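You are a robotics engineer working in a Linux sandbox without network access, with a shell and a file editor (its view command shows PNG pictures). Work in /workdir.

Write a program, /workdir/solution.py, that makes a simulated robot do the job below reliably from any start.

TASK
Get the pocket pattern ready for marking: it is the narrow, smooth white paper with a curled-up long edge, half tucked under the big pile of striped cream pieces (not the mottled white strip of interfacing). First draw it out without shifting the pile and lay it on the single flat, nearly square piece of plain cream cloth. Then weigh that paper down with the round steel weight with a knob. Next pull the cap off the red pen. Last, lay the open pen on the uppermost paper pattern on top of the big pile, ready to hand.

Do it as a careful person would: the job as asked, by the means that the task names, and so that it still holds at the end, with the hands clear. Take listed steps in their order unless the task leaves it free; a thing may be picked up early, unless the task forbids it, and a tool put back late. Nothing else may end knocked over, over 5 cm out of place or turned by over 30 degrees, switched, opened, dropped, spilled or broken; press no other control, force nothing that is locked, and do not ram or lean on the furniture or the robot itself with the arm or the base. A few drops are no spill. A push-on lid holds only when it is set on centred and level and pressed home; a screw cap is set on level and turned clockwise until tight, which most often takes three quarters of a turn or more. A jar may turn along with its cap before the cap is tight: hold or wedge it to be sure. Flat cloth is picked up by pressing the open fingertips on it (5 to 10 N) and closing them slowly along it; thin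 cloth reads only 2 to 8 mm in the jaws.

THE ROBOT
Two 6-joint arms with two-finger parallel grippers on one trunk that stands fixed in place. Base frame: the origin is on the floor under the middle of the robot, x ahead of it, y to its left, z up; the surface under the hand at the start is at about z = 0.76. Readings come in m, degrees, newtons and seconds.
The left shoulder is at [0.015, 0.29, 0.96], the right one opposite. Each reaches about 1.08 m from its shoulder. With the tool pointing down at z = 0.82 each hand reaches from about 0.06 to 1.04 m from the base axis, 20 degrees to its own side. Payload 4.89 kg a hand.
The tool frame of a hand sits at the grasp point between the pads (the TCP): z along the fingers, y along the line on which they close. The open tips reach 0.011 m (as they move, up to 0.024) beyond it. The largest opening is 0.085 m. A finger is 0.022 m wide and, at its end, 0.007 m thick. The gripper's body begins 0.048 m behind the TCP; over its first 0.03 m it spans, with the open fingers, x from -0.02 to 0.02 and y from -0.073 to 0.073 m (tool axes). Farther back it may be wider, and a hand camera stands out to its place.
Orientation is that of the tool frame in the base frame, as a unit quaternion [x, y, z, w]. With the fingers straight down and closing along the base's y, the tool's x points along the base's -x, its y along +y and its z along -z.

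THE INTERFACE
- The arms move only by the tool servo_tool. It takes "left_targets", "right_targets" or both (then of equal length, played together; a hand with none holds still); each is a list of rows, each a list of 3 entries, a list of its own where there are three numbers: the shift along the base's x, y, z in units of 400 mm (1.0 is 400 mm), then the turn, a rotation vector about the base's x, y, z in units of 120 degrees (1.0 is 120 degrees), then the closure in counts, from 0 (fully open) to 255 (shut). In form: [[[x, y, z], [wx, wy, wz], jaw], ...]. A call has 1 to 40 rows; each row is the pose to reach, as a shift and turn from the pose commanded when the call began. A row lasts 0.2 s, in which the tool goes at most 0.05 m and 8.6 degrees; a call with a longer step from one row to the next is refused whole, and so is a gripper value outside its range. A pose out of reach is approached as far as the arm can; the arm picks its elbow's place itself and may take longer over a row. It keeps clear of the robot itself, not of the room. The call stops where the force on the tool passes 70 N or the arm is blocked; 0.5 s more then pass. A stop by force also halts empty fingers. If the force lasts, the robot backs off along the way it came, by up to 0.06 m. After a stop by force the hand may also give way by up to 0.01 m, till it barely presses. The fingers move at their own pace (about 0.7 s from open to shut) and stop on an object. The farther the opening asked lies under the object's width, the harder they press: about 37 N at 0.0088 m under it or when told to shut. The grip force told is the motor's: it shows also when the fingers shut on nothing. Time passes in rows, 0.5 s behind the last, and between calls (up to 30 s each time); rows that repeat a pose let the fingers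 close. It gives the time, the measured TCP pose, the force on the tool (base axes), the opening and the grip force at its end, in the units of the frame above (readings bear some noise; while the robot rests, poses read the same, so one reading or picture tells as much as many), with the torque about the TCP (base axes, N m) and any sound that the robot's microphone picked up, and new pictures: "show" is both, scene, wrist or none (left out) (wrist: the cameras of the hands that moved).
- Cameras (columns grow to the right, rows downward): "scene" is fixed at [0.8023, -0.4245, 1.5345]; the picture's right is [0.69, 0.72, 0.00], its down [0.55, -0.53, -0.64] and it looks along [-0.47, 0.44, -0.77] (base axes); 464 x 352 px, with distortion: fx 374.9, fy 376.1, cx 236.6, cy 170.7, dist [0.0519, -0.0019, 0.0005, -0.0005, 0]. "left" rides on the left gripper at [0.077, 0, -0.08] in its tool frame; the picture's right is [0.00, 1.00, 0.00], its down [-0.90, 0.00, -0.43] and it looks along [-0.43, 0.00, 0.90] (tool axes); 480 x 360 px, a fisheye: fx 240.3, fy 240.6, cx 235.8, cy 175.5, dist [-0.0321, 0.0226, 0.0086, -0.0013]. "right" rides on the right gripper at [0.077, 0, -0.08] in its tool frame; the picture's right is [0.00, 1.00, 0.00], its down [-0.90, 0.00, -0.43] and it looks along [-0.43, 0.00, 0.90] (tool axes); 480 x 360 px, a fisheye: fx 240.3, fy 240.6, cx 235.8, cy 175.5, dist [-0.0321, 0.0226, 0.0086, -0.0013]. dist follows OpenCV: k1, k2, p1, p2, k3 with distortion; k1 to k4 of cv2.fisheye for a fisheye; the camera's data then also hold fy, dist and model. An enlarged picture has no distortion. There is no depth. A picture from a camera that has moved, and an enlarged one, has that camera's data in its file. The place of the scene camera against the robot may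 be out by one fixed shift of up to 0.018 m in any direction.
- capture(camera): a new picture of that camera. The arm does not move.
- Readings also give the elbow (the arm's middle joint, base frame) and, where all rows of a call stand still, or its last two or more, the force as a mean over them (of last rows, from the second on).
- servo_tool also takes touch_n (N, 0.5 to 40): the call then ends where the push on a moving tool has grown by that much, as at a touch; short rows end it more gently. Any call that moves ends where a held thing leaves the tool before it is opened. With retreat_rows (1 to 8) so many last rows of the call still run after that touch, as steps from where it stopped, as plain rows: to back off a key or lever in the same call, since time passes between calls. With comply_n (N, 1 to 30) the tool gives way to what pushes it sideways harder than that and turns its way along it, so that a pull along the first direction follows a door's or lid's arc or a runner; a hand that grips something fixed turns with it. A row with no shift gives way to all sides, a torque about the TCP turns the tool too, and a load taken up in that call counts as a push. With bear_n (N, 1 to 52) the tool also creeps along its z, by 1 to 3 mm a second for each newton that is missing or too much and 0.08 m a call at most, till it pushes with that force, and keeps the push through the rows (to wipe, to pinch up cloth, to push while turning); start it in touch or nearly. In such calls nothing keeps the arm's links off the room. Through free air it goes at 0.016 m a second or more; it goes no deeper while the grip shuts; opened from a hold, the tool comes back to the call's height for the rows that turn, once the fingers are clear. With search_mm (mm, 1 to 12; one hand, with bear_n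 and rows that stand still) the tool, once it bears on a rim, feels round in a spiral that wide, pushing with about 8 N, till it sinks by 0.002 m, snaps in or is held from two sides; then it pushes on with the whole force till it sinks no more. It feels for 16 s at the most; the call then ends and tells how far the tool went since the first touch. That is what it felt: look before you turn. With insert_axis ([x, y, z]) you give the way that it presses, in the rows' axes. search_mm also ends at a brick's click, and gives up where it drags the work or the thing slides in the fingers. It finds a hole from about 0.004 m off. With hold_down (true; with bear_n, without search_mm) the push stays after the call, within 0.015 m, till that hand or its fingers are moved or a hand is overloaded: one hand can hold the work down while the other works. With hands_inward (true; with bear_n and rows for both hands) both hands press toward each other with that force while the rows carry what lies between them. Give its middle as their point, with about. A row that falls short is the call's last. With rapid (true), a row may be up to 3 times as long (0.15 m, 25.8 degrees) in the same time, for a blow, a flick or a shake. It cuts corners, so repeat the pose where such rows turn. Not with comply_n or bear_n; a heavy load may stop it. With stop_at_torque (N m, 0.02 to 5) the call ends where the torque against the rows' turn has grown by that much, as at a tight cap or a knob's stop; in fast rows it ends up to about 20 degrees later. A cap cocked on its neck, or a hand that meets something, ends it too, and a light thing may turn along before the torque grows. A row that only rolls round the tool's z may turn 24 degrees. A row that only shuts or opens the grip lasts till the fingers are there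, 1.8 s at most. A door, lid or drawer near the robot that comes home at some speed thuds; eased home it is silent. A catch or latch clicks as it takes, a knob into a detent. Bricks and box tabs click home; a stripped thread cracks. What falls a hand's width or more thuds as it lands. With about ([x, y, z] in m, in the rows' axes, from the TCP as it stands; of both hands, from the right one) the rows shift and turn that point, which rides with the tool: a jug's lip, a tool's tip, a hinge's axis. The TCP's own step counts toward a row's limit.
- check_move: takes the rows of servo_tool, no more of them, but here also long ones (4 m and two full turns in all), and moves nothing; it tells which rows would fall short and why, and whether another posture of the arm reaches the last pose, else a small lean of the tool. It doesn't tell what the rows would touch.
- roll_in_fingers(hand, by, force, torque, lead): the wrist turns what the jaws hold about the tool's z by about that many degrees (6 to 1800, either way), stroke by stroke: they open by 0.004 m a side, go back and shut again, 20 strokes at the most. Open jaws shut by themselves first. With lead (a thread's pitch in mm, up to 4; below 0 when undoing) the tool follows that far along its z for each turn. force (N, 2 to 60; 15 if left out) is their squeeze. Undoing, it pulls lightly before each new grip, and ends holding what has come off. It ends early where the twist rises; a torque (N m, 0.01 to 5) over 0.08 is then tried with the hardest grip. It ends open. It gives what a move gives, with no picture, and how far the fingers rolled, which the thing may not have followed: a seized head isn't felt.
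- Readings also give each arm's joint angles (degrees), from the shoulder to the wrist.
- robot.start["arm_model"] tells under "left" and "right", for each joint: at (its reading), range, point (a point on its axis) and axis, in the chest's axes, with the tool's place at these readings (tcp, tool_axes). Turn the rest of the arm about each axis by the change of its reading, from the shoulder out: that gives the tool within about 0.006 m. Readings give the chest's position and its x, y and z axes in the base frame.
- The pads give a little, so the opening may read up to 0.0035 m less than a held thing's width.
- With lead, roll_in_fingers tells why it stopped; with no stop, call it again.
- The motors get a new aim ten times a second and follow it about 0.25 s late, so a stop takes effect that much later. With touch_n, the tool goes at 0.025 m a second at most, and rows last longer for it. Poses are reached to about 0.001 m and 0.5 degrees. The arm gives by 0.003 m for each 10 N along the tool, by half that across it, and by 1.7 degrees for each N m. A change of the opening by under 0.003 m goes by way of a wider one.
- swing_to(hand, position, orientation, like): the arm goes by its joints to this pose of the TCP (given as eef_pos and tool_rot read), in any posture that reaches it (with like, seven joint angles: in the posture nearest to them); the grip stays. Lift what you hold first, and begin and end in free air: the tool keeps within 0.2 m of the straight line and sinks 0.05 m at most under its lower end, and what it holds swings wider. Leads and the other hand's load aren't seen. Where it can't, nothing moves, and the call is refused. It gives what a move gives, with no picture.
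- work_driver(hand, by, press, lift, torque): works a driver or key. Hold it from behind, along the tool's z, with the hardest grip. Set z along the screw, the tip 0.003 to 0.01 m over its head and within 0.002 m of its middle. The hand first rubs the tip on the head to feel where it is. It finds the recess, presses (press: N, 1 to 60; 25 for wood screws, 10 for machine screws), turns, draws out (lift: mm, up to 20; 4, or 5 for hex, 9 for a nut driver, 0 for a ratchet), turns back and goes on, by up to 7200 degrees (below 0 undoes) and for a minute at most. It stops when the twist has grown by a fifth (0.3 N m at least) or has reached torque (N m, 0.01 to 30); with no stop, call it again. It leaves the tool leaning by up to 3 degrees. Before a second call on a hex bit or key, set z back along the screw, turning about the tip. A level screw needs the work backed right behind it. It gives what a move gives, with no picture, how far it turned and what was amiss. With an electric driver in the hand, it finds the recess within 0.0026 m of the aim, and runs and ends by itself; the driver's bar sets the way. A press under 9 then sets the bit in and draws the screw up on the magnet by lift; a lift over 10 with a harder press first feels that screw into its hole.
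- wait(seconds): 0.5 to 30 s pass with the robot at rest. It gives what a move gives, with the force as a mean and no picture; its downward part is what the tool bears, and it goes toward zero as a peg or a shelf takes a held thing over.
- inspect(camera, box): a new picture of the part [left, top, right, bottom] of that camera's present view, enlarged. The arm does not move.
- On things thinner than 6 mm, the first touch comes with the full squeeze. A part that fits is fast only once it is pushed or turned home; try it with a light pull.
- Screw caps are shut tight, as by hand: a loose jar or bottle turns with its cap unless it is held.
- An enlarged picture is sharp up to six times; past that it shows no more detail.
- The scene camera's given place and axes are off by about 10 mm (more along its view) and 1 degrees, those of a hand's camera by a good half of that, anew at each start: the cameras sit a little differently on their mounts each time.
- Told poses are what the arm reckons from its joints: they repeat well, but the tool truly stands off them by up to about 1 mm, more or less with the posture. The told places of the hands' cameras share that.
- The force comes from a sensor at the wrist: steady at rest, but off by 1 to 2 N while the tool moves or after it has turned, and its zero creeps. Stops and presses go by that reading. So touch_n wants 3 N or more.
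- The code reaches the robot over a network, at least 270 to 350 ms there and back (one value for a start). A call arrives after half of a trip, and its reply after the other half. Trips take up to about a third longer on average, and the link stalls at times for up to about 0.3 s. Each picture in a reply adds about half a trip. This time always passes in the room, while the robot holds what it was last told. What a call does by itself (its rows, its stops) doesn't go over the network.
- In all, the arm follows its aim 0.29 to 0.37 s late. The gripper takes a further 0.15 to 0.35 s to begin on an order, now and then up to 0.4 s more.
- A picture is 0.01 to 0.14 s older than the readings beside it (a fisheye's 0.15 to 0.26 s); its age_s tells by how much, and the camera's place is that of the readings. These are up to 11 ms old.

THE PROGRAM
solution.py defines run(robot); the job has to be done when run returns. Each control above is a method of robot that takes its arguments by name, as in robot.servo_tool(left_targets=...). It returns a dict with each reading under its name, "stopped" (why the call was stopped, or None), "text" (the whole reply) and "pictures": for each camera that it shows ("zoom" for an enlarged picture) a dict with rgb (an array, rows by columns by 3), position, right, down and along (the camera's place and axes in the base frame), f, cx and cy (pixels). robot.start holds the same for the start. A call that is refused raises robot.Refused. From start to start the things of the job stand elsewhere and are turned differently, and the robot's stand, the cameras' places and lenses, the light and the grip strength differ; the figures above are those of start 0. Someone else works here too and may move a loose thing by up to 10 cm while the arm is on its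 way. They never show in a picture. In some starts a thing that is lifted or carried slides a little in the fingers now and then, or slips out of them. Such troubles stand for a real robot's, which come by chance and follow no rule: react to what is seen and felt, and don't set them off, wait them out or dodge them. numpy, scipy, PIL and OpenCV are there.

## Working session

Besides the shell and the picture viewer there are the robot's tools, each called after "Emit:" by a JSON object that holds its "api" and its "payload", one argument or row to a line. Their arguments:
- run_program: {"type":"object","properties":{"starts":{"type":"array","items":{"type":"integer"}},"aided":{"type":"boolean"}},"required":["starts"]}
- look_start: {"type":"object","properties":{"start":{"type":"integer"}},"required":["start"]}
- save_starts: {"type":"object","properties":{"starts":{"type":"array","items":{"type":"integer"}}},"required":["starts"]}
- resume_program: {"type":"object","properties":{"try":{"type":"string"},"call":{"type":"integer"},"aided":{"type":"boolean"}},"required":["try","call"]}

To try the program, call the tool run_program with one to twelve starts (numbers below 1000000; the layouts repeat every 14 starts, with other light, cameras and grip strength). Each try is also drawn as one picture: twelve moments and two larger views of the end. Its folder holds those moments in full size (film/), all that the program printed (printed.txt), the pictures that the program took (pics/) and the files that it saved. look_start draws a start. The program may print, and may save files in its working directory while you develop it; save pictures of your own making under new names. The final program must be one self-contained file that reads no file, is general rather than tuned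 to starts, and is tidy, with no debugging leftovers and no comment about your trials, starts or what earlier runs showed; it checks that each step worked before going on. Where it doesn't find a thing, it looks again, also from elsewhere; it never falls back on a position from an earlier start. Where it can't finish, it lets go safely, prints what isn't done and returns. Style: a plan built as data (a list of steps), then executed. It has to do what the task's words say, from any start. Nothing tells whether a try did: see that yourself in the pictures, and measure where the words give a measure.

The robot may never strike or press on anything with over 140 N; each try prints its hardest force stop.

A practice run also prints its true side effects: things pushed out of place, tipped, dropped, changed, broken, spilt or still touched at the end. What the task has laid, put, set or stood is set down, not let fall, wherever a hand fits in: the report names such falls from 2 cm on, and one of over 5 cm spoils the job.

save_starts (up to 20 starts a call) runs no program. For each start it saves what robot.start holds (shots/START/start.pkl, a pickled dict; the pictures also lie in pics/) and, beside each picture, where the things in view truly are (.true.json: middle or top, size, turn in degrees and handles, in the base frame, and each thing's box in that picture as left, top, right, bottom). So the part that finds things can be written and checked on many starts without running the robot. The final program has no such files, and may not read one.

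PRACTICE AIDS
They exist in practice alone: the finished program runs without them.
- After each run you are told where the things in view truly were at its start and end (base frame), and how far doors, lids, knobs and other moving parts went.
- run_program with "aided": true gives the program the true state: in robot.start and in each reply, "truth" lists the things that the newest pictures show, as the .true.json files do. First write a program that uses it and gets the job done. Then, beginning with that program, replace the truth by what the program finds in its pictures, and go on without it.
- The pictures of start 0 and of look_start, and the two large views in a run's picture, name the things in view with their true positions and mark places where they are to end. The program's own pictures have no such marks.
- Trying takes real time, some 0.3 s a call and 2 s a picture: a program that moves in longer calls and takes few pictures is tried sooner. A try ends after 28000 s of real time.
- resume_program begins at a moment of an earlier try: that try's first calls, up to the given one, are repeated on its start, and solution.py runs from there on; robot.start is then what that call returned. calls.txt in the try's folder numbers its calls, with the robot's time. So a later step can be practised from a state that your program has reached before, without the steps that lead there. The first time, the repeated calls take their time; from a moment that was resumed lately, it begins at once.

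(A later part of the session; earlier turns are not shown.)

Emit:
{"api": "run_program", "payload": {
  "starts": [212,206,213,215,217,219]
}}

```text
start 212: the program ran to its end; ended at 148 s after 80 calls; force stops 0; side effects: none; picture: runs/016_start212/film.png
truly, at the start (base frame, m): pocket pattern middle [0.599, -0.153, 0.761], its own corners [[0.653, -0.184, 0.76], [0.706, -0.125, 0.762], [0.536, -0.121, 0.768], [0.513, -0.194, 0.76]], 100% lying open; pressing cloth middle [0.397, 0.207, 0.76], its own corners [[0.52, 0.07, 0.76], [0.514, 0.349, 0.76], [0.275, 0.345, 0.761], [0.28, 0.065, 0.761]], 100% lying open; pattern weight middle [0.304, -0.203, 0.775], turned 137.0 degrees; red fabric pen middle [0.407, -0.117, 0.766], turned -180.0 degrees; sleeve head pattern middle [0.595, -0.266, 0.783], its own corners [[0.664, -0.345, 0.783], [0.701, -0.182, 0.783], [0.538, -0.189, 0.783], [0.474, -0.348, 0.783]], 100% lying open; folded front panel middle [0.55, -0.364, 0.772], its own corners [[0.724, -0.179, 0.767], [0.734, -0.184, 0.769], [0.472, -0.169, 0.77], [0.466, -0.168, 0.767]], 53% lying open; folded side panel middle [0.563, -0.349, 0.777], its own corners [[0.711, -0.179, 0.772], [0.721, -0.184, 0.775], [0.477, -0.169, 0.775], [0.471, -0.169, 0.773]], 54% lying open; sleeve vent pattern middle [0.571, -0.318, 0.783], its own corners [[0.664, -0.376, 0.783], [0.673, -0.254, 0.783], [0.489, -0.258, 0.783], [0.464, -0.386, 0.783]], 100% lying open; folded top sleeve middle [0.572, -0.331, 0.782], its own corners [[0.701, -0.173, 0.777], [0.712, -0.178, 0.78], [0.485, -0.163, 0.781], [0.479, -0.163, 0.778]], 54% lying open; folded back panel middle [0.548, -0.361, 0.763], its own corners [[0.736, -0.182, 0.761], [0.746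, -0.186, 0.764], [0.466, -0.172, 0.764], [0.46, -0.171, 0.761]], 55% lying open; cuff pattern middle [0.657, -0.435, 0.76], its own corners [[0.739, -0.483, 0.76], [0.72, -0.388, 0.76], [0.582, -0.389, 0.76], [0.588, -0.478, 0.76]], 100% lying open; collar pattern middle [0.666, -0.323, 0.777], its own corners [[0.712, -0.356, 0.777], [0.735, -0.308, 0.777], [0.615, -0.275, 0.777], [0.602, -0.352, 0.777]], 100% lying open; folded suiting middle [0.635, -0.618, 0.789], its own corners [[0.446, -0.524, 0.776], [0.442, -0.527, 0.786], [0.465, -0.721, 0.791], [0.475, -0.72, 0.783]], 52% lying open; folded pocket bag middle [0.63, -0.617, 0.803], its own corners [[0.53, -0.689, 0.798], [0.532, -0.678, 0.8], [0.734, -0.676, 0.81], [0.733, -0.687, 0.808]], 54% lying open; folded lining middle [0.633, -0.642, 0.77], its own corners [[0.437, -0.541, 0.765], [0.447, -0.544, 0.773], [0.443, -0.741, 0.774], [0.433, -0.741, 0.765]], 54% lying open; pin box lid middle [0.733, 0.074, 0.79], turned to -0.0 degrees (shut 0.0, open 175.0)
truly, at the end (base frame, m): pocket pattern middle [0.401, 0.22, 0.762], its own corners [[0.375, 0.163, 0.763], [0.439, 0.116, 0.765], [0.427, 0.285, 0.767], [0.352, 0.301, 0.763]], 100% lying open; pressing cloth middle [0.397, 0.207, 0.76], its own corners [[0.52, 0.07, 0.76], [0.514, 0.349, 0.76], [0.275, 0.345, 0.761], [0.28, 0.065, 0.761]], 100% lying open; pattern weight middle [0.399, 0.222, 0.776], turned 140.0 degrees; red fabric pen middle [0.598, -0.27, 0.788], turned 178.0 degrees; sleeve head pattern middle [0.594, -0.266, 0.783], its own corners [[0.663, -0.345, 0.783], [0.701, -0.182, 0.783], [0.538, -0.189, 0.783], [0.473, -0.347, 0.783]], 100% lying open; folded pocket bag middle [0.63, -0.617, 0.803], its own corners [[0.53, -0.689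, 0.798], [0.532, -0.678, 0.8], [0.734, -0.676, 0.81], [0.733, -0.687, 0.808]], 54% lying open; folded suiting middle [0.635, -0.618, 0.789], its own corners [[0.446, -0.524, 0.776], [0.442, -0.527, 0.786], [0.465, -0.721, 0.791], [0.475, -0.72, 0.783]], 52% lying open; folded lining middle [0.633, -0.642, 0.77], its own corners [[0.437, -0.541, 0.765], [0.447, -0.544, 0.773], [0.443, -0.741, 0.774], [0.433, -0.741, 0.765]], 54% lying open; folded front panel middle [0.55, -0.364, 0.772], its own corners [[0.724, -0.179, 0.767], [0.734, -0.184, 0.769], [0.472, -0.169, 0.77], [0.466, -0.168, 0.767]], 53% lying open; folded back panel middle [0.548, -0.361, 0.763], its own corners [[0.736, -0.182, 0.761], [0.746, -0.186, 0.764], [0.466, -0.172, 0.764], [0.46, -0.171, 0.761]], 55% lying open; cuff pattern middle [0.657, -0.435, 0.76], its own corners [[0.739, -0.483, 0.76], [0.72, -0.388, 0.76], [0.582, -0.389, 0.76], [0.588, -0.478, 0.76]], 100% lying open; folded side panel middle [0.563, -0.349, 0.777], its own corners [[0.711, -0.179, 0.772], [0.721, -0.184, 0.775], [0.477, -0.169, 0.775], [0.471, -0.169, 0.773]], 54% lying open; sleeve vent pattern middle [0.571, -0.318, 0.783], its own corners [[0.664, -0.376, 0.783], [0.673, -0.254, 0.783], [0.489, -0.258, 0.783], [0.464, -0.386, 0.783]], 100% lying open; folded top sleeve middle [0.572, -0.331, 0.782], its own corners [[0.701, -0.173, 0.777], [0.712, -0.178, 0.78], [0.485, -0.163, 0.781], [0.479, -0.163, 0.778]], 54% lying open; lamp plug middle [0.278, -0.85, 0.801], turned 90.0 degrees; pin box lid middle [0.733, 0.074, 0.79], turned to -0.0 degrees (shut 0.0, open 175.0)
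truly, parts that move: pin box lid turns from 0 (shut) to 175 (open) degrees: -0 at the start, -0 to -0 on the way, -0 at the end
All steps are done.

start 206: the program ran to its end; ended at 137 s after 76 calls; force stops 0; side effects: none; picture: runs/016_start206/film.png
truly, at the start (base frame, m): pocket pattern middle [0.649, -0.153, 0.761], its own corners [[0.703, -0.184, 0.76], [0.756, -0.125, 0.762], [0.586, -0.121, 0.768], [0.563, -0.194, 0.76]], 100% lying open; pressing cloth middle [0.447, 0.207, 0.76], its own corners [[0.57, 0.07, 0.76], [0.564, 0.349, 0.76], [0.325, 0.345, 0.761], [0.33, 0.065, 0.761]], 100% lying open; pattern weight middle [0.326, -0.085, 0.775], turned -32.0 degrees; red fabric pen middle [0.457, -0.117, 0.766], turned -180.0 degrees; sleeve head pattern middle [0.645, -0.266, 0.783], its own corners [[0.714, -0.345, 0.783], [0.751, -0.182, 0.783], [0.588, -0.189, 0.783], [0.524, -0.348, 0.783]], 100% lying open; pin box lid middle [0.783, 0.074, 0.79], turned to -0.0 degrees (shut 0.0, open 175.0); folded front panel middle [0.6, -0.364, 0.772], its own corners [[0.774, -0.179, 0.767], [0.784, -0.184, 0.769], [0.522, -0.169, 0.77], [0.516, -0.168, 0.767]], 53% lying open; sleeve vent pattern middle [0.621, -0.318, 0.783], its own corners [[0.714, -0.376, 0.783], [0.723, -0.254, 0.783], [0.539, -0.258, 0.783], [0.514, -0.386, 0.783]], 100% lying open; folded side panel middle [0.613, -0.349, 0.777], its own corners [[0.761, -0.179, 0.772], [0.771, -0.184, 0.775], [0.527, -0.169, 0.775], [0.521, -0.169, 0.773]], 54% lying open; folded top sleeve middle [0.622, -0.331, 0.782], its own corners [[0.751, -0.173, 0.777], [0.762, -0.178, 0.78], [0.535, -0.163, 0.781], [0.529, -0.163, 0.778]], 54% lying open; folded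 back panel middle [0.598, -0.361, 0.763], its own corners [[0.786, -0.182, 0.761], [0.796, -0.186, 0.764], [0.516, -0.172, 0.764], [0.51, -0.171, 0.761]], 55% lying open; pin box middle [0.783, 0.074, 0.773], turned -173.0 degrees; interfacing strip middle [0.693, -0.03, 0.761], its own corners [[0.809, -0.081, 0.764], [0.79, 0.008, 0.76], [0.598, 0.022, 0.762], [0.566, -0.063, 0.761]], 100% lying open; cuff pattern middle [0.707, -0.435, 0.76], its own corners [[0.789, -0.483, 0.76], [0.77, -0.388, 0.76], [0.632, -0.389, 0.76], [0.638, -0.478, 0.76]], 100% lying open; collar pattern middle [0.716, -0.323, 0.777], its own corners [[0.762, -0.356, 0.777], [0.785, -0.308, 0.777], [0.665, -0.275, 0.777], [0.652, -0.352, 0.777]], 100% lying open; folded suiting middle [0.685, -0.618, 0.789], its own corners [[0.496, -0.524, 0.776], [0.492, -0.527, 0.786], [0.515, -0.721, 0.791], [0.525, -0.72, 0.783]], 52% lying open
truly, at the end (base frame, m): pocket pattern middle [0.456, 0.219, 0.762], its own corners [[0.428, 0.163, 0.763], [0.491, 0.114, 0.766], [0.484, 0.284, 0.767], [0.409, 0.302, 0.763]], 100% lying open; pressing cloth middle [0.447, 0.207, 0.76], its own corners [[0.57, 0.07, 0.76], [0.564, 0.349, 0.76], [0.325, 0.345, 0.761], [0.33, 0.065, 0.761]], 100% lying open; pattern weight middle [0.455, 0.222, 0.776], turned -35.0 degrees; red fabric pen middle [0.644, -0.273, 0.788], turned 176.0 degrees; sleeve head pattern middle [0.645, -0.266, 0.783], its own corners [[0.714, -0.345, 0.783], [0.751, -0.181, 0.783], [0.588, -0.189, 0.783], [0.524, -0.348, 0.783]], 100% lying open; folded suiting middle [0.685, -0.618, 0.789], its own corners [[0.496, -0.524, 0.776], [0.492, -0.527, 0.786], [0.515, -0.721, 0.791], [0.525, -0.72, 0.783]], 52% lying open; folded pocket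 bag middle [0.68, -0.617, 0.803], its own corners [[0.58, -0.689, 0.798], [0.582, -0.678, 0.8], [0.784, -0.676, 0.81], [0.783, -0.687, 0.808]], 54% lying open; folded lining middle [0.683, -0.642, 0.77], its own corners [[0.487, -0.541, 0.765], [0.497, -0.544, 0.773], [0.493, -0.741, 0.774], [0.483, -0.741, 0.765]], 54% lying open; lamp plug middle [0.328, -0.85, 0.801], turned 90.0 degrees; folded front panel middle [0.6, -0.364, 0.772], its own corners [[0.774, -0.179, 0.767], [0.784, -0.184, 0.769], [0.522, -0.169, 0.77], [0.516, -0.168, 0.767]], 53% lying open; folded back panel middle [0.598, -0.361, 0.763], its own corners [[0.786, -0.182, 0.761], [0.796, -0.186, 0.764], [0.516, -0.172, 0.764], [0.51, -0.171, 0.761]], 55% lying open; folded side panel middle [0.613, -0.349, 0.777], its own corners [[0.761, -0.179, 0.772], [0.771, -0.184, 0.775], [0.527, -0.17, 0.775], [0.521, -0.169, 0.773]], 54% lying open; sleeve vent pattern middle [0.622, -0.319, 0.783], its own corners [[0.714, -0.376, 0.783], [0.723, -0.254, 0.783], [0.539, -0.258, 0.783], [0.515, -0.386, 0.783]], 100% lying open; folded top sleeve middle [0.622, -0.331, 0.782], its own corners [[0.751, -0.173, 0.777], [0.762, -0.178, 0.78], [0.535, -0.163, 0.781], [0.529, -0.163, 0.778]], 54% lying open; pin box lid middle [0.783, 0.074, 0.79], turned to -0.0 degrees (shut 0.0, open 175.0); collar pattern middle [0.716, -0.323, 0.777], its own corners [[0.762, -0.356, 0.777], [0.785, -0.308, 0.777], [0.665, -0.275, 0.777], [0.652, -0.352, 0.777]], 100% lying open
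truly, parts that move: pin box lid turns from 0 (shut) to 175 (open) degrees: -0 at the start, -0 to -0 on the way, -0 at the end
All steps are done.

start 213: the program ran to its end; ended at 147 s after 80 calls; force stops 0; side effects: none; picture: runs/016_start213/film.png
truly, at the start (base frame, m): pocket pattern middle [0.599, -0.103, 0.761], its own corners [[0.653, -0.134, 0.76], [0.706, -0.075, 0.762], [0.536, -0.071, 0.768], [0.513, -0.144, 0.76]], 100% lying open; pressing cloth middle [0.397, 0.257, 0.76], its own corners [[0.52, 0.12, 0.76], [0.514, 0.399, 0.76], [0.275, 0.395, 0.761], [0.28, 0.115, 0.761]], 100% lying open; pattern weight middle [0.339, -0.035, 0.775], turned -59.0 degrees; red fabric pen middle [0.407, -0.067, 0.766], turned -180.0 degrees; sleeve head pattern middle [0.595, -0.216, 0.783], its own corners [[0.664, -0.295, 0.783], [0.701, -0.132, 0.783], [0.538, -0.139, 0.783], [0.474, -0.298, 0.783]], 100% lying open; cuff pattern middle [0.657, -0.385, 0.76], its own corners [[0.739, -0.433, 0.76], [0.72, -0.338, 0.76], [0.582, -0.339, 0.76], [0.588, -0.428, 0.76]], 100% lying open; collar pattern middle [0.666, -0.273, 0.777], its own corners [[0.712, -0.306, 0.777], [0.735, -0.258, 0.777], [0.615, -0.225, 0.777], [0.602, -0.302, 0.777]], 100% lying open; sleeve vent pattern middle [0.571, -0.268, 0.783], its own corners [[0.664, -0.326, 0.783], [0.673, -0.204, 0.783], [0.489, -0.208, 0.783], [0.464, -0.336, 0.783]], 100% lying open; folded top sleeve middle [0.572, -0.281, 0.782], its own corners [[0.701, -0.123, 0.777], [0.712, -0.128, 0.78], [0.485, -0.113, 0.781], [0.479, -0.113, 0.778]], 54% lying open; folded side panel middle [0.563, -0.299, 0.777], its own corners [[0.711, -0.129, 0.772], [0.721, -0.134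, 0.775], [0.477, -0.119, 0.775], [0.471, -0.119, 0.773]], 54% lying open; folded front panel middle [0.55, -0.314, 0.772], its own corners [[0.724, -0.129, 0.767], [0.734, -0.134, 0.769], [0.472, -0.119, 0.77], [0.466, -0.118, 0.767]], 53% lying open; folded back panel middle [0.548, -0.311, 0.763], its own corners [[0.736, -0.132, 0.761], [0.746, -0.136, 0.764], [0.466, -0.122, 0.764], [0.46, -0.121, 0.761]], 55% lying open; folded pocket bag middle [0.63, -0.567, 0.803], its own corners [[0.53, -0.639, 0.798], [0.532, -0.628, 0.8], [0.734, -0.626, 0.81], [0.733, -0.637, 0.808]], 54% lying open; folded suiting middle [0.635, -0.568, 0.789], its own corners [[0.446, -0.474, 0.776], [0.442, -0.477, 0.786], [0.465, -0.671, 0.791], [0.475, -0.67, 0.783]], 52% lying open; folded lining middle [0.633, -0.592, 0.77], its own corners [[0.437, -0.491, 0.765], [0.447, -0.494, 0.773], [0.443, -0.691, 0.774], [0.433, -0.691, 0.765]], 54% lying open; pin box lid middle [0.733, 0.124, 0.79], turned to -0.0 degrees (shut 0.0, open 175.0)
truly, at the end (base frame, m): pocket pattern middle [0.403, 0.268, 0.762], its own corners [[0.375, 0.213, 0.763], [0.436, 0.162, 0.766], [0.434, 0.332, 0.767], [0.359, 0.352, 0.764]], 100% lying open; pressing cloth middle [0.397, 0.257, 0.76], its own corners [[0.52, 0.12, 0.76], [0.514, 0.399, 0.76], [0.275, 0.395, 0.761], [0.28, 0.115, 0.761]], 100% lying open; pattern weight middle [0.403, 0.27, 0.776], turned -59.0 degrees; red fabric pen middle [0.595, -0.221, 0.788], turned 177.0 degrees; sleeve head pattern middle [0.595, -0.216, 0.783], its own corners [[0.663, -0.295, 0.785], [0.702, -0.132, 0.783], [0.538, -0.139, 0.783], [0.473, -0.297, 0.783]], 100% lying open; folded pocket bag middle [0.63, -0.567, 0.803], its own corners [[0.53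, -0.639, 0.798], [0.532, -0.628, 0.8], [0.734, -0.626, 0.81], [0.733, -0.637, 0.808]], 54% lying open; folded suiting middle [0.635, -0.568, 0.789], its own corners [[0.446, -0.474, 0.776], [0.442, -0.477, 0.786], [0.465, -0.671, 0.791], [0.475, -0.67, 0.783]], 52% lying open; folded lining middle [0.633, -0.592, 0.77], its own corners [[0.437, -0.491, 0.765], [0.447, -0.494, 0.773], [0.443, -0.691, 0.774], [0.433, -0.691, 0.765]], 54% lying open; lamp plug middle [0.278, -0.8, 0.801], turned 90.0 degrees; pin box lid middle [0.733, 0.124, 0.79], turned to -0.0 degrees (shut 0.0, open 175.0); cuff pattern middle [0.657, -0.385, 0.76], its own corners [[0.739, -0.433, 0.76], [0.72, -0.338, 0.76], [0.582, -0.339, 0.76], [0.588, -0.428, 0.76]], 100% lying open; folded front panel middle [0.55, -0.314, 0.772], its own corners [[0.724, -0.129, 0.767], [0.734, -0.134, 0.769], [0.472, -0.119, 0.77], [0.466, -0.118, 0.767]], 53% lying open; folded back panel middle [0.548, -0.311, 0.763], its own corners [[0.736, -0.132, 0.761], [0.746, -0.136, 0.764], [0.466, -0.122, 0.764], [0.46, -0.121, 0.761]], 55% lying open; interfacing strip middle [0.643, 0.02, 0.761], its own corners [[0.759, -0.031, 0.764], [0.74, 0.058, 0.76], [0.548, 0.072, 0.762], [0.516, -0.013, 0.761]], 100% lying open; pin box middle [0.733, 0.124, 0.773], turned -173.0 degrees; folded side panel middle [0.563, -0.299, 0.777], its own corners [[0.711, -0.129, 0.772], [0.721, -0.134, 0.775], [0.477, -0.119, 0.775], [0.471, -0.119, 0.773]], 54% lying open
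truly, parts that move: pin box lid turns from 0 (shut) to 175 (open) degrees: -0 at the start, -0 to -0 on the way, -0 at the end
All steps are done.

start 215: the program ran to its end; ended at 140 s after 74 calls; force stops 0; side effects: none; picture: runs/016_start215/film.png
truly, at the start (base frame, m): pocket pattern middle [0.549, -0.103, 0.761], its own corners [[0.603, -0.134, 0.76], [0.656, -0.075, 0.762], [0.486, -0.071, 0.768], [0.463, -0.144, 0.76]], 100% lying open; pressing cloth middle [0.347, 0.257, 0.76], its own corners [[0.47, 0.12, 0.76], [0.464, 0.399, 0.76], [0.225, 0.395, 0.761], [0.23, 0.115, 0.761]], 100% lying open; pattern weight middle [0.313, 0.055, 0.775], turned -48.0 degrees; red fabric pen middle [0.357, -0.067, 0.766], turned -180.0 degrees; sleeve head pattern middle [0.545, -0.216, 0.783], its own corners [[0.614, -0.295, 0.783], [0.651, -0.132, 0.783], [0.488, -0.139, 0.783], [0.424, -0.298, 0.783]], 100% lying open; collar pattern middle [0.616, -0.273, 0.777], its own corners [[0.662, -0.306, 0.777], [0.685, -0.258, 0.777], [0.565, -0.225, 0.777], [0.552, -0.302, 0.777]], 100% lying open; cuff pattern middle [0.607, -0.385, 0.76], its own corners [[0.689, -0.433, 0.76], [0.67, -0.338, 0.76], [0.532, -0.339, 0.76], [0.538, -0.428, 0.76]], 100% lying open; sleeve vent pattern middle [0.521, -0.268, 0.783], its own corners [[0.614, -0.326, 0.783], [0.623, -0.204, 0.783], [0.439, -0.208, 0.783], [0.414, -0.336, 0.783]], 100% lying open; folded top sleeve middle [0.522, -0.281, 0.782], its own corners [[0.651, -0.123, 0.777], [0.662, -0.128, 0.78], [0.435, -0.113, 0.781], [0.429, -0.113, 0.778]], 54% lying open; thread end middle [0.664, -0.458, 0.76]; folded side panel middle [0.513, -0.299, 0.777], its own corners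 [[0.661, -0.129, 0.772], [0.671, -0.134, 0.775], [0.427, -0.119, 0.775], [0.421, -0.119, 0.773]], 54% lying open; folded front facing middle [0.79, -0.086, 0.767], its own corners [[0.868, 0.231, 0.766], [0.953, 0.217, 0.766], [0.721, 0.243, 0.766], [0.738, 0.255, 0.766]], 62% lying open; folded front panel middle [0.5, -0.314, 0.772], its own corners [[0.674, -0.129, 0.767], [0.684, -0.134, 0.769], [0.422, -0.119, 0.77], [0.416, -0.118, 0.767]], 53% lying open; pin box lid middle [0.683, 0.124, 0.79], turned to -0.0 degrees (shut 0.0, open 175.0); folded back panel middle [0.498, -0.311, 0.763], its own corners [[0.686, -0.132, 0.761], [0.696, -0.136, 0.764], [0.416, -0.122, 0.764], [0.41, -0.121, 0.761]], 55% lying open; pin box middle [0.683, 0.124, 0.773], turned -173.0 degrees
truly, at the end (base frame, m): pocket pattern middle [0.353, 0.27, 0.762], its own corners [[0.324, 0.215, 0.763], [0.385, 0.165, 0.765], [0.383, 0.334, 0.767], [0.309, 0.354, 0.763]], 100% lying open; pressing cloth middle [0.347, 0.257, 0.76], its own corners [[0.47, 0.12, 0.76], [0.464, 0.399, 0.76], [0.225, 0.395, 0.761], [0.23, 0.115, 0.761]], 100% lying open; pattern weight middle [0.353, 0.273, 0.776], turned -46.0 degrees; red fabric pen middle [0.532, -0.207, 0.788], turned 177.0 degrees; sleeve head pattern middle [0.545, -0.216, 0.783], its own corners [[0.614, -0.295, 0.783], [0.651, -0.131, 0.783], [0.488, -0.139, 0.783], [0.423, -0.297, 0.783]], 100% lying open; folded pocket bag middle [0.58, -0.567, 0.803], its own corners [[0.48, -0.639, 0.798], [0.482, -0.628, 0.8], [0.684, -0.626, 0.81], [0.683, -0.637, 0.808]], 54% lying open; folded suiting middle [0.585, -0.568, 0.789], its own corners [[0.396, -0.474, 0.776], [0.392, -0.477, 0.786], [0.415, -0.671, 0.791], [0.425, -0.67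, 0.783]], 52% lying open; folded lining middle [0.583, -0.592, 0.77], its own corners [[0.387, -0.491, 0.765], [0.397, -0.494, 0.773], [0.393, -0.691, 0.774], [0.383, -0.691, 0.765]], 54% lying open; pin box lid middle [0.683, 0.124, 0.79], turned to -0.0 degrees (shut 0.0, open 175.0); cuff pattern middle [0.607, -0.385, 0.76], its own corners [[0.689, -0.433, 0.76], [0.67, -0.338, 0.76], [0.532, -0.339, 0.76], [0.538, -0.428, 0.76]], 100% lying open; pin box middle [0.683, 0.124, 0.773], turned -173.0 degrees; interfacing strip middle [0.593, 0.02, 0.761], its own corners [[0.709, -0.031, 0.764], [0.69, 0.058, 0.76], [0.498, 0.072, 0.762], [0.466, -0.013, 0.761]], 100% lying open; lamp plug middle [0.228, -0.8, 0.801], turned 90.0 degrees; folded front panel middle [0.5, -0.314, 0.772], its own corners [[0.674, -0.129, 0.767], [0.684, -0.134, 0.769], [0.422, -0.119, 0.77], [0.416, -0.118, 0.767]], 53% lying open; folded back panel middle [0.498, -0.311, 0.763], its own corners [[0.686, -0.132, 0.761], [0.696, -0.136, 0.764], [0.416, -0.122, 0.764], [0.41, -0.121, 0.761]], 55% lying open; folded side panel middle [0.513, -0.299, 0.777], its own corners [[0.661, -0.129, 0.772], [0.671, -0.134, 0.775], [0.427, -0.119, 0.775], [0.421, -0.119, 0.773]], 54% lying open
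truly, parts that move: pin box lid turns from 0 (shut) to 175 (open) degrees: -0 at the start, -0 to -0 on the way, -0 at the end
lay the open pen on the uppermost pattern: the pen slipped out of the fingers
All steps are done.

start 217: the program ran to its end; ended at 139 s after 75 calls; force stops 0; side effects: none; picture: runs/016_start217/film.png
truly, at the start (base frame, m): pocket pattern middle [0.549, -0.153, 0.761], its own corners [[0.603, -0.184, 0.76], [0.656, -0.125, 0.762], [0.486, -0.121, 0.768], [0.463, -0.194, 0.76]], 100% lying open; pressing cloth middle [0.347, 0.207, 0.76], its own corners [[0.47, 0.07, 0.76], [0.464, 0.349, 0.76], [0.225, 0.345, 0.761], [0.23, 0.065, 0.761]], 100% lying open; pattern weight middle [0.212, 0.022, 0.775], turned -162.0 degrees; red fabric pen middle [0.357, -0.117, 0.766], turned -180.0 degrees; sleeve head pattern middle [0.545, -0.266, 0.783], its own corners [[0.614, -0.345, 0.783], [0.651, -0.182, 0.783], [0.488, -0.189, 0.783], [0.424, -0.348, 0.783]], 100% lying open; collar pattern middle [0.616, -0.323, 0.777], its own corners [[0.662, -0.356, 0.777], [0.685, -0.308, 0.777], [0.565, -0.275, 0.777], [0.552, -0.352, 0.777]], 100% lying open; sleeve vent pattern middle [0.521, -0.318, 0.783], its own corners [[0.614, -0.376, 0.783], [0.623, -0.254, 0.783], [0.439, -0.258, 0.783], [0.414, -0.386, 0.783]], 100% lying open; folded top sleeve middle [0.522, -0.331, 0.782], its own corners [[0.651, -0.173, 0.777], [0.662, -0.178, 0.78], [0.435, -0.163, 0.781], [0.429, -0.163, 0.778]], 54% lying open; cuff pattern middle [0.607, -0.435, 0.76], its own corners [[0.689, -0.483, 0.76], [0.67, -0.388, 0.76], [0.532, -0.389, 0.76], [0.538, -0.478, 0.76]], 100% lying open; folded side panel middle [0.513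, -0.349, 0.777], its own corners [[0.661, -0.179, 0.772], [0.671, -0.184, 0.775], [0.427, -0.169, 0.775], [0.421, -0.169, 0.773]], 54% lying open; folded front panel middle [0.5, -0.364, 0.772], its own corners [[0.674, -0.179, 0.767], [0.684, -0.184, 0.769], [0.422, -0.169, 0.77], [0.416, -0.168, 0.767]], 53% lying open; folded back panel middle [0.498, -0.361, 0.763], its own corners [[0.686, -0.182, 0.761], [0.696, -0.186, 0.764], [0.416, -0.172, 0.764], [0.41, -0.171, 0.761]], 55% lying open; thread end middle [0.664, -0.508, 0.76]; pin box lid middle [0.683, 0.074, 0.79], turned to -0.0 degrees (shut 0.0, open 175.0); folded pocket bag middle [0.58, -0.617, 0.803], its own corners [[0.48, -0.689, 0.798], [0.482, -0.678, 0.8], [0.684, -0.676, 0.81], [0.683, -0.687, 0.808]], 54% lying open; folded suiting middle [0.585, -0.618, 0.789], its own corners [[0.396, -0.524, 0.776], [0.392, -0.527, 0.786], [0.415, -0.721, 0.791], [0.425, -0.72, 0.783]], 52% lying open
truly, at the end (base frame, m): pocket pattern middle [0.362, 0.223, 0.762], its own corners [[0.331, 0.169, 0.763], [0.39, 0.116, 0.765], [0.395, 0.286, 0.767], [0.321, 0.309, 0.763]], 100% lying open; pressing cloth middle [0.347, 0.207, 0.76], its own corners [[0.47, 0.07, 0.76], [0.464, 0.349, 0.76], [0.225, 0.345, 0.761], [0.23, 0.065, 0.761]], 100% lying open; pattern weight middle [0.363, 0.225, 0.776], turned -161.0 degrees; red fabric pen middle [0.544, -0.271, 0.788], turned 178.0 degrees; sleeve head pattern middle [0.545, -0.266, 0.783], its own corners [[0.614, -0.345, 0.783], [0.651, -0.182, 0.783], [0.488, -0.189, 0.783], [0.424, -0.348, 0.783]], 100% lying open; folded pocket bag middle [0.58, -0.617, 0.803], its own corners [[0.48, -0.689, 0.798], [0.482, -0.678, 0.8], [0.684, -0.676, 0.81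], [0.683, -0.687, 0.808]], 54% lying open; folded suiting middle [0.585, -0.618, 0.789], its own corners [[0.396, -0.524, 0.776], [0.392, -0.527, 0.786], [0.415, -0.721, 0.791], [0.425, -0.72, 0.783]], 52% lying open; folded lining middle [0.583, -0.642, 0.77], its own corners [[0.387, -0.541, 0.765], [0.397, -0.544, 0.773], [0.393, -0.741, 0.774], [0.383, -0.741, 0.765]], 54% lying open; cuff pattern middle [0.607, -0.435, 0.76], its own corners [[0.689, -0.483, 0.76], [0.67, -0.388, 0.76], [0.532, -0.389, 0.76], [0.538, -0.478, 0.76]], 100% lying open; folded front panel middle [0.5, -0.364, 0.772], its own corners [[0.674, -0.179, 0.767], [0.684, -0.184, 0.769], [0.422, -0.169, 0.77], [0.416, -0.168, 0.767]], 53% lying open; folded back panel middle [0.498, -0.361, 0.763], its own corners [[0.686, -0.182, 0.761], [0.696, -0.186, 0.764], [0.416, -0.172, 0.764], [0.41, -0.171, 0.761]], 55% lying open; folded side panel middle [0.513, -0.349, 0.777], its own corners [[0.661, -0.179, 0.772], [0.671, -0.184, 0.775], [0.427, -0.17, 0.775], [0.421, -0.169, 0.773]], 54% lying open; sleeve vent pattern middle [0.522, -0.318, 0.783], its own corners [[0.614, -0.376, 0.783], [0.623, -0.254, 0.783], [0.439, -0.258, 0.783], [0.414, -0.386, 0.783]], 100% lying open; folded top sleeve middle [0.522, -0.331, 0.782], its own corners [[0.651, -0.173, 0.777], [0.662, -0.178, 0.78], [0.435, -0.163, 0.781], [0.429, -0.163, 0.778]], 54% lying open; pin box lid middle [0.683, 0.074, 0.79], turned to -0.0 degrees (shut 0.0, open 175.0); pin box middle [0.683, 0.074, 0.773], turned -173.0 degrees
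truly, parts that move: pin box lid turns from 0 (shut) to 175 (open) degrees: -0 at the start, -0 to -0 on the way, -0 at the end
All steps are done.

start 219: the program ran to its end; ended at 221 s after 125 calls; force stops 0; side effects: none; picture: runs/016_start219/film.png
truly, at the start (base frame, m): pocket pattern middle [0.599, -0.103, 0.761], its own corners [[0.653, -0.134, 0.76], [0.706, -0.075, 0.762], [0.536, -0.071, 0.768], [0.513, -0.144, 0.76]], 100% lying open; pressing cloth middle [0.397, 0.257, 0.76], its own corners [[0.52, 0.12, 0.76], [0.514, 0.399, 0.76], [0.275, 0.395, 0.761], [0.28, 0.115, 0.761]], 100% lying open; pattern weight middle [0.323, -0.08, 0.775], turned 23.0 degrees; red fabric pen middle [0.407, -0.067, 0.766], turned -180.0 degrees; sleeve head pattern middle [0.595, -0.216, 0.783], its own corners [[0.664, -0.295, 0.783], [0.701, -0.132, 0.783], [0.538, -0.139, 0.783], [0.474, -0.298, 0.783]], 100% lying open; pin box lid middle [0.733, 0.124, 0.79], turned to -0.0 degrees (shut 0.0, open 175.0); pin box middle [0.733, 0.124, 0.773], turned -173.0 degrees; sleeve vent pattern middle [0.571, -0.268, 0.783], its own corners [[0.664, -0.326, 0.783], [0.673, -0.204, 0.783], [0.489, -0.208, 0.783], [0.464, -0.336, 0.783]], 100% lying open; folded top sleeve middle [0.572, -0.281, 0.782], its own corners [[0.701, -0.123, 0.777], [0.712, -0.128, 0.78], [0.485, -0.113, 0.781], [0.479, -0.113, 0.778]], 54% lying open; collar pattern middle [0.666, -0.273, 0.777], its own corners [[0.712, -0.306, 0.777], [0.735, -0.258, 0.777], [0.615, -0.225, 0.777], [0.602, -0.302, 0.777]], 100% lying open; folded side panel middle [0.563, -0.299, 0.777], its own corners [[0.711, -0.129, 0.772], [0.721, -0.134, 0.775], [0.477, -0.119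, 0.775], [0.471, -0.119, 0.773]], 54% lying open; folded front panel middle [0.55, -0.314, 0.772], its own corners [[0.724, -0.129, 0.767], [0.734, -0.134, 0.769], [0.472, -0.119, 0.77], [0.466, -0.118, 0.767]], 53% lying open; folded back panel middle [0.548, -0.311, 0.763], its own corners [[0.736, -0.132, 0.761], [0.746, -0.136, 0.764], [0.466, -0.122, 0.764], [0.46, -0.121, 0.761]], 55% lying open; cuff pattern middle [0.657, -0.385, 0.76], its own corners [[0.739, -0.433, 0.76], [0.72, -0.338, 0.76], [0.582, -0.339, 0.76], [0.588, -0.428, 0.76]], 100% lying open; interfacing strip middle [0.643, 0.02, 0.761], its own corners [[0.759, -0.031, 0.764], [0.74, 0.058, 0.76], [0.548, 0.072, 0.762], [0.516, -0.013, 0.761]], 100% lying open; thread end middle [0.714, -0.458, 0.76]
truly, at the end (base frame, m): pocket pattern middle [0.408, 0.269, 0.762], its own corners [[0.379, 0.214, 0.763], [0.439, 0.164, 0.765], [0.439, 0.333, 0.767], [0.364, 0.354, 0.763]], 100% lying open; pressing cloth middle [0.397, 0.257, 0.76], its own corners [[0.52, 0.12, 0.76], [0.514, 0.399, 0.76], [0.275, 0.395, 0.761], [0.28, 0.115, 0.761]], 100% lying open; pattern weight middle [0.408, 0.273, 0.776], turned 37.0 degrees; red fabric pen middle [0.594, -0.221, 0.788], turned 6.0 degrees; sleeve head pattern middle [0.595, -0.216, 0.783], its own corners [[0.664, -0.294, 0.784], [0.7, -0.13, 0.783], [0.537, -0.139, 0.783], [0.474, -0.299, 0.783]], 100% lying open; folded pocket bag middle [0.63, -0.567, 0.803], its own corners [[0.53, -0.639, 0.798], [0.532, -0.628, 0.8], [0.734, -0.626, 0.81], [0.733, -0.637, 0.808]], 54% lying open; folded suiting middle [0.635, -0.568, 0.789], its own corners [[0.446, -0.474, 0.776], [0.442, -0.477, 0.786], [0.465, -0.671, 0.791], [0.475, -0.67, 0.783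]], 52% lying open; folded lining middle [0.633, -0.592, 0.77], its own corners [[0.437, -0.491, 0.765], [0.447, -0.494, 0.773], [0.443, -0.691, 0.774], [0.433, -0.691, 0.765]], 54% lying open; lamp plug middle [0.278, -0.8, 0.801], turned 90.0 degrees; pin box lid middle [0.733, 0.124, 0.79], turned to -0.0 degrees (shut 0.0, open 175.0); cuff pattern middle [0.657, -0.385, 0.76], its own corners [[0.739, -0.433, 0.76], [0.72, -0.338, 0.76], [0.582, -0.339, 0.76], [0.588, -0.428, 0.76]], 100% lying open; folded front panel middle [0.55, -0.314, 0.772], its own corners [[0.724, -0.129, 0.767], [0.734, -0.134, 0.769], [0.472, -0.119, 0.77], [0.466, -0.118, 0.767]], 53% lying open; folded back panel middle [0.548, -0.311, 0.763], its own corners [[0.736, -0.132, 0.761], [0.746, -0.136, 0.764], [0.466, -0.122, 0.764], [0.46, -0.121, 0.761]], 55% lying open; interfacing strip middle [0.643, 0.02, 0.761], its own corners [[0.759, -0.031, 0.764], [0.74, 0.058, 0.76], [0.548, 0.072, 0.762], [0.516, -0.013, 0.761]], 100% lying open; pin box middle [0.733, 0.124, 0.773], turned -173.0 degrees; folded side panel middle [0.563, -0.299, 0.777], its own corners [[0.711, -0.129, 0.772], [0.721, -0.134, 0.775], [0.477, -0.12, 0.775], [0.471, -0.119, 0.773]], 54% lying open
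truly, parts that move: pin box lid turns from 0 (shut) to 175 (open) degrees: -0 at the start, -0 to -0 on the way, -0 at the end
weigh the paper down: the weight slipped out of the fingers
weigh the paper down: the weight slipped out of the fingers
weigh the paper down: the weight slipped out of the fingers
All steps are done.
```

```bash
cd /workdir
cp solution.py dev/sol_016_dev.py
f(){ sed -n "/#### step $2/,/#### step $3/p" runs/$1/log.txt | sed 's/[<-]attempt//g' | cut -c1-${4:-210}; }
for s in 212 213 206; do echo $s; f 016_start$s 3 6 150 | grep 'view \|find_weight\|red_sticks\|overhang'; done; echo 215; f 016_start215 5 6 200; echo 219; f 016_start219 3 6 130 | grep 'carry\|find_weight\|red_sticks\|=='
```

```text
212
[64.0] view 11_look-sight_weight-weigh_down
    find_weight -> [0.2786, -0.1527, 0.76]
[68.5] view 12_look-sight_weight-weigh_down
    find_weight -> [0.2787, -0.1537, 0.76]
[90.8] view 13_zoom-view_cloth-paper_is_weighted
[90.8] view 14_zoom-laid_paper-paper_is_weighted
    find_weight -> [0.4026, 0.2189, 0.76]
[96.1] view 15_look-sight_pen-uncap
    red_sticks -> [{'middle': [0.4073, -0.1237, 0.7655], 'along': [-0.0454, -0.999, 0.0], 'length': 0.1493}]
[96.1] view 16_zoom-sight_pen-uncap
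    red_sticks -> [{'middle': [0.4077, -0.1242, 0.7655], 'along': [-0.0452, -0.999, -0.0], 'length': 0.1492}]
[102.0] view 17_look-take_pen-uncap
    pen_overhang -> 0.0495
[106.4] view 18_look-held_overhang-uncap
    pen_overhang -> 0.049
[123.7] view 19_look-cap_is_off
    red_sticks -> [{'middle': [0.4128, -0.0766, 0.7655], 'along': [0.0629, 0.998, 0.0], 'length': 0.0948}, {'middle': [0.4116, -0.174, 0.7655], 'along
[129.8] view 20_look-held_overhang-lay_pen
    pen_overhang -> 0.049
[143.3] view 21_look-pen_is_laid
    red_sticks -> [{'middle': [0.5986, -0.2684, 0.7885], 'along': [0.056, 0.9984, -0.0], 'length': 0.1333}]
213
[65.2] view 11_look-sight_weight-weigh_down
    find_weight -> [0.3628, 0.0481, 0.76]
[69.6] view 12_look-sight_weight-weigh_down
    find_weight -> [0.3623, 0.0478, 0.76]
[89.0] view 13_zoom-view_cloth-paper_is_weighted
[89.0] view 14_zoom-laid_paper-paper_is_weighted
    find_weight -> [0.4049, 0.2667, 0.76]
[94.8] view 15_look-sight_pen-uncap
    red_sticks -> [{'middle': [0.4064, -0.0738, 0.7655], 'along': [-0.0466, -0.9989, -0.0], 'length': 0.1478}]
[94.8] view 16_zoom-sight_pen-uncap
    red_sticks -> [{'middle': [0.4068, -0.0743, 0.7655], 'along': [-0.0454, -0.999, 0.0], 'length': 0.1474}]
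[101.3] view 17_look-take_pen-uncap
    pen_overhang -> 0.0505
[105.4] view 18_look-held_overhang-uncap
    pen_overhang -> 0.0505
[123.0] view 19_look-cap_is_off
    red_sticks -> [{'middle': [0.4092, -0.0272, 0.7653], 'along': [-0.0542, -0.9985, -0.0], 'length': 0.1018}, {'middle': [0.4055, -0.124, 0.7653], 'a
[129.1] view 20_look-held_overhang-lay_pen
    pen_overhang -> 0.05
[142.7] view 21_look-pen_is_laid
    red_sticks -> [{'middle': [0.5956, -0.2191, 0.7865], 'along': [0.0635, 0.998, 0.0], 'length': 0.1313}]
206
[62.0] view 11_look-sight_weight-weigh_down
    find_weight -> [0.3261, -0.0855, 0.76]
[81.8] view 12_zoom-view_cloth-paper_is_weighted
[81.8] view 13_zoom-laid_paper-paper_is_weighted
    find_weight -> [0.4556, 0.2204, 0.76]
[87.0] view 14_look-sight_pen-uncap
    red_sticks -> [{'middle': [0.4568, -0.1235, 0.7655], 'along': [-0.0479, -0.9989, -0.0], 'length': 0.1479}]
[87.0] view 15_zoom-sight_pen-uncap
    red_sticks -> [{'middle': [0.4573, -0.124, 0.7655], 'along': [-0.0472, -0.9989, 0.0], 'length': 0.1483}]
[92.8] view 16_look-take_pen-uncap
    pen_overhang -> 0.0495
[96.8] view 17_look-held_overhang-uncap
    pen_overhang -> 0.0505
[113.8] view 18_look-cap_is_off
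    red_sticks -> [{'middle': [0.4574, -0.0825, 0.7657], 'along': [-0.0484, -0.9988, -0.0], 'length': 0.1098}, {'middle': [0.4572, -0.1861, 0.7657], '
[119.7] view 19_look-held_overhang-lay_pen
    pen_overhang -> 0.0505
[132.7] view 20_look-pen_is_laid
    red_sticks -> [{'middle': [0.6443, -0.271, 0.7865], 'along': [0.0533, 0.9986, 0.0], 'length': 0.1308}]
215
#### step 5 lay the open pen on the uppermost pattern after call 66
[124.8] carry<lay_pen left p=[0.3608, 0.0155, 0.826] F=[-0.4, 0.0, -0.4] gap=0.0104 gf=22.2  
[124.8] view 19_look-held_overhang-lay_pen
    pen_overhang -> 0.0505
[129.3] carry<lay_pen left p=[0.5434, -0.1932, 0.8265] F=[0.0, 0.1, -0.7] gap=0.0 gf=16.9  
[130.8] grip<let_go left p=[0.5435, -0.1931, 0.8267] F=[0.2, 0.0, -0.7] gap=0.014 gf=0.0  
[132.7] rise<let_go left p=[0.5441, -0.193, 0.8597] F=[-0.1, 0.4, 0.2] gap=0.014 gf=0.1  
== lay_pen -> False
[135.1] travel<hover<pen_is_laid left p=[0.5421, -0.2321, 0.9049] F=[-0.3, -0.7, 0.2] gap=0.0603 gf=0.0  
[135.1] view 20_look-pen_is_laid
    red_sticks -> [{'middle': [0.5316, -0.2026, 0.7905], 'along': [0.0665, 0.9978, 0.0], 'length': 0.1284}]
== pen_is_laid -> True
#### step 6 take the hands clear after call 73
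219
    find_weight -> [0.3243, -0.0808, 0.76]
[73.6] carry<weigh_down left p=[0.3242, -0.0808, 0.8161] F=[0.1, 0.0, -2.1] gap=0.016 gf=32.0  
[77.0] carry<weigh_down left p=[0.3749, 0.1338, 0.8168] F=[0.3, 0.0, -0.4] gap=0.0 gf=22.9 stopped in row 13 (left hand): the held
== weigh_down -> False
    find_weight -> None
== paper_is_weighted -> False
    find_weight -> [0.352, 0.037, 0.76]
    find_weight -> [0.3527, 0.0378, 0.76]
[98.6] carry<weigh_down left p=[0.3525, 0.0374, 0.8155] F=[-0.3, -0.2, -2.5] gap=0.0155 gf=31.8  
[101.1] carry<weigh_down left p=[0.3806, 0.1555, 0.8166] F=[-0.1, -0.4, 0.0] gap=0.0 gf=25.0 stopped in row 8 (left hand): the hel
== weigh_down -> False
    find_weight -> None
== paper_is_weighted -> False
    find_weight -> [0.3578, 0.0608, 0.76]
    find_weight -> [0.2854, 0.0007, 0.76]
    find_weight -> [0.2856, 0.0011, 0.76]
[127.1] carry<weigh_down left p=[0.2861, 0.0009, 0.8157] F=[-0.1, 0.3, -2.5] gap=0.0151 gf=32.1  
[130.0] carry<weigh_down left p=[0.3606, 0.1679, 0.816] F=[0.2, 0.0, -0.2] gap=0.0 gf=25.8 stopped in row 11 (left hand): the held
== weigh_down -> False
    find_weight -> None
== paper_is_weighted -> False
    find_weight -> [0.3175, 0.0724, 0.76]
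    find_weight -> [0.3176, 0.0733, 0.76]
[151.3] carry<weigh_down left p=[0.3174, 0.0733, 0.816] F=[0.2, -0.2, -2.7] gap=0.0151 gf=31.8  
[154.7] carry<weigh_down left p=[0.4081, 0.2728, 0.8165] F=[-0.6, -0.1, -2.1] gap=0.0151 gf=31.3  
== weigh_down -> True
    find_weight -> [0.4113, 0.2692, 0.76]
== paper_is_weighted -> True
    red_sticks -> [{'middle': [0.407, -0.0743, 0.7655], 'along': [-0.0443, -0.999, -0.0], 'length': 0.1478}]
    red_sticks -> [{'middle': [0.4076, -0.0748, 0.7655], 'along': [-0.0434, -0.9991, -0.0], 'length': 0.1482}]
[192.9] carry<uncap left p=[0.4114, 0.0137, 0.7908] F=[-0.1, -0.2, -0.2] gap=0.0101 gf=31.7  ['heard: pop']
== uncap -> True
    red_sticks -> [{'middle': [0.4134, -0.026, 0.7658], 'along': [0.0613, 0.9981, -0.0], 'length': 0.0962}, {'middle': [0.4127, -0
== cap_is_off -> True
[202.8] carry<lay_pen left p=[0.4113, 0.014, 0.8235] F=[0.1, 0.7, -0.4] gap=0.0101 gf=32.2  
[207.2] carry<lay_pen left p=[0.5967, -0.1948, 0.8235] F=[0.0, 0.4, -0.6] gap=0.0101 gf=31.7  
== lay_pen -> True
    red_sticks -> [{'middle': [0.5948, -0.2194, 0.7875], 'along': [0.0388, 0.9992, 0.0], 'length': 0.1302}]
== pen_is_laid -> True
```

```bash
cd /workdir && wc -l dev/core.py dev/see.py dev/job.py && cat build.sh
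```

```text
  312 dev/core.py
  350 dev/see.py
  550 dev/job.py
 1212 total
#!/bin/bash
# ./build.sh            clean;   ./build.sh dev [RUN STEP]  with logging (and bench state of RUN at STEP for resume_program)
cd /workdir; cat dev/core.py dev/see.py dev/job.py > solution.py
if [ "$1" = dev ]; then
  if [ -n "$2" ]; then echo "_RESUME = ('$2', $3)" >> solution.py; else echo "_RESUME = None" >> solution.py; fi
  cat dev/trace.py >> solution.py
fi
python3 -c "import ast;ast.parse(open('solution.py').read())"; wc -l solution.py
```

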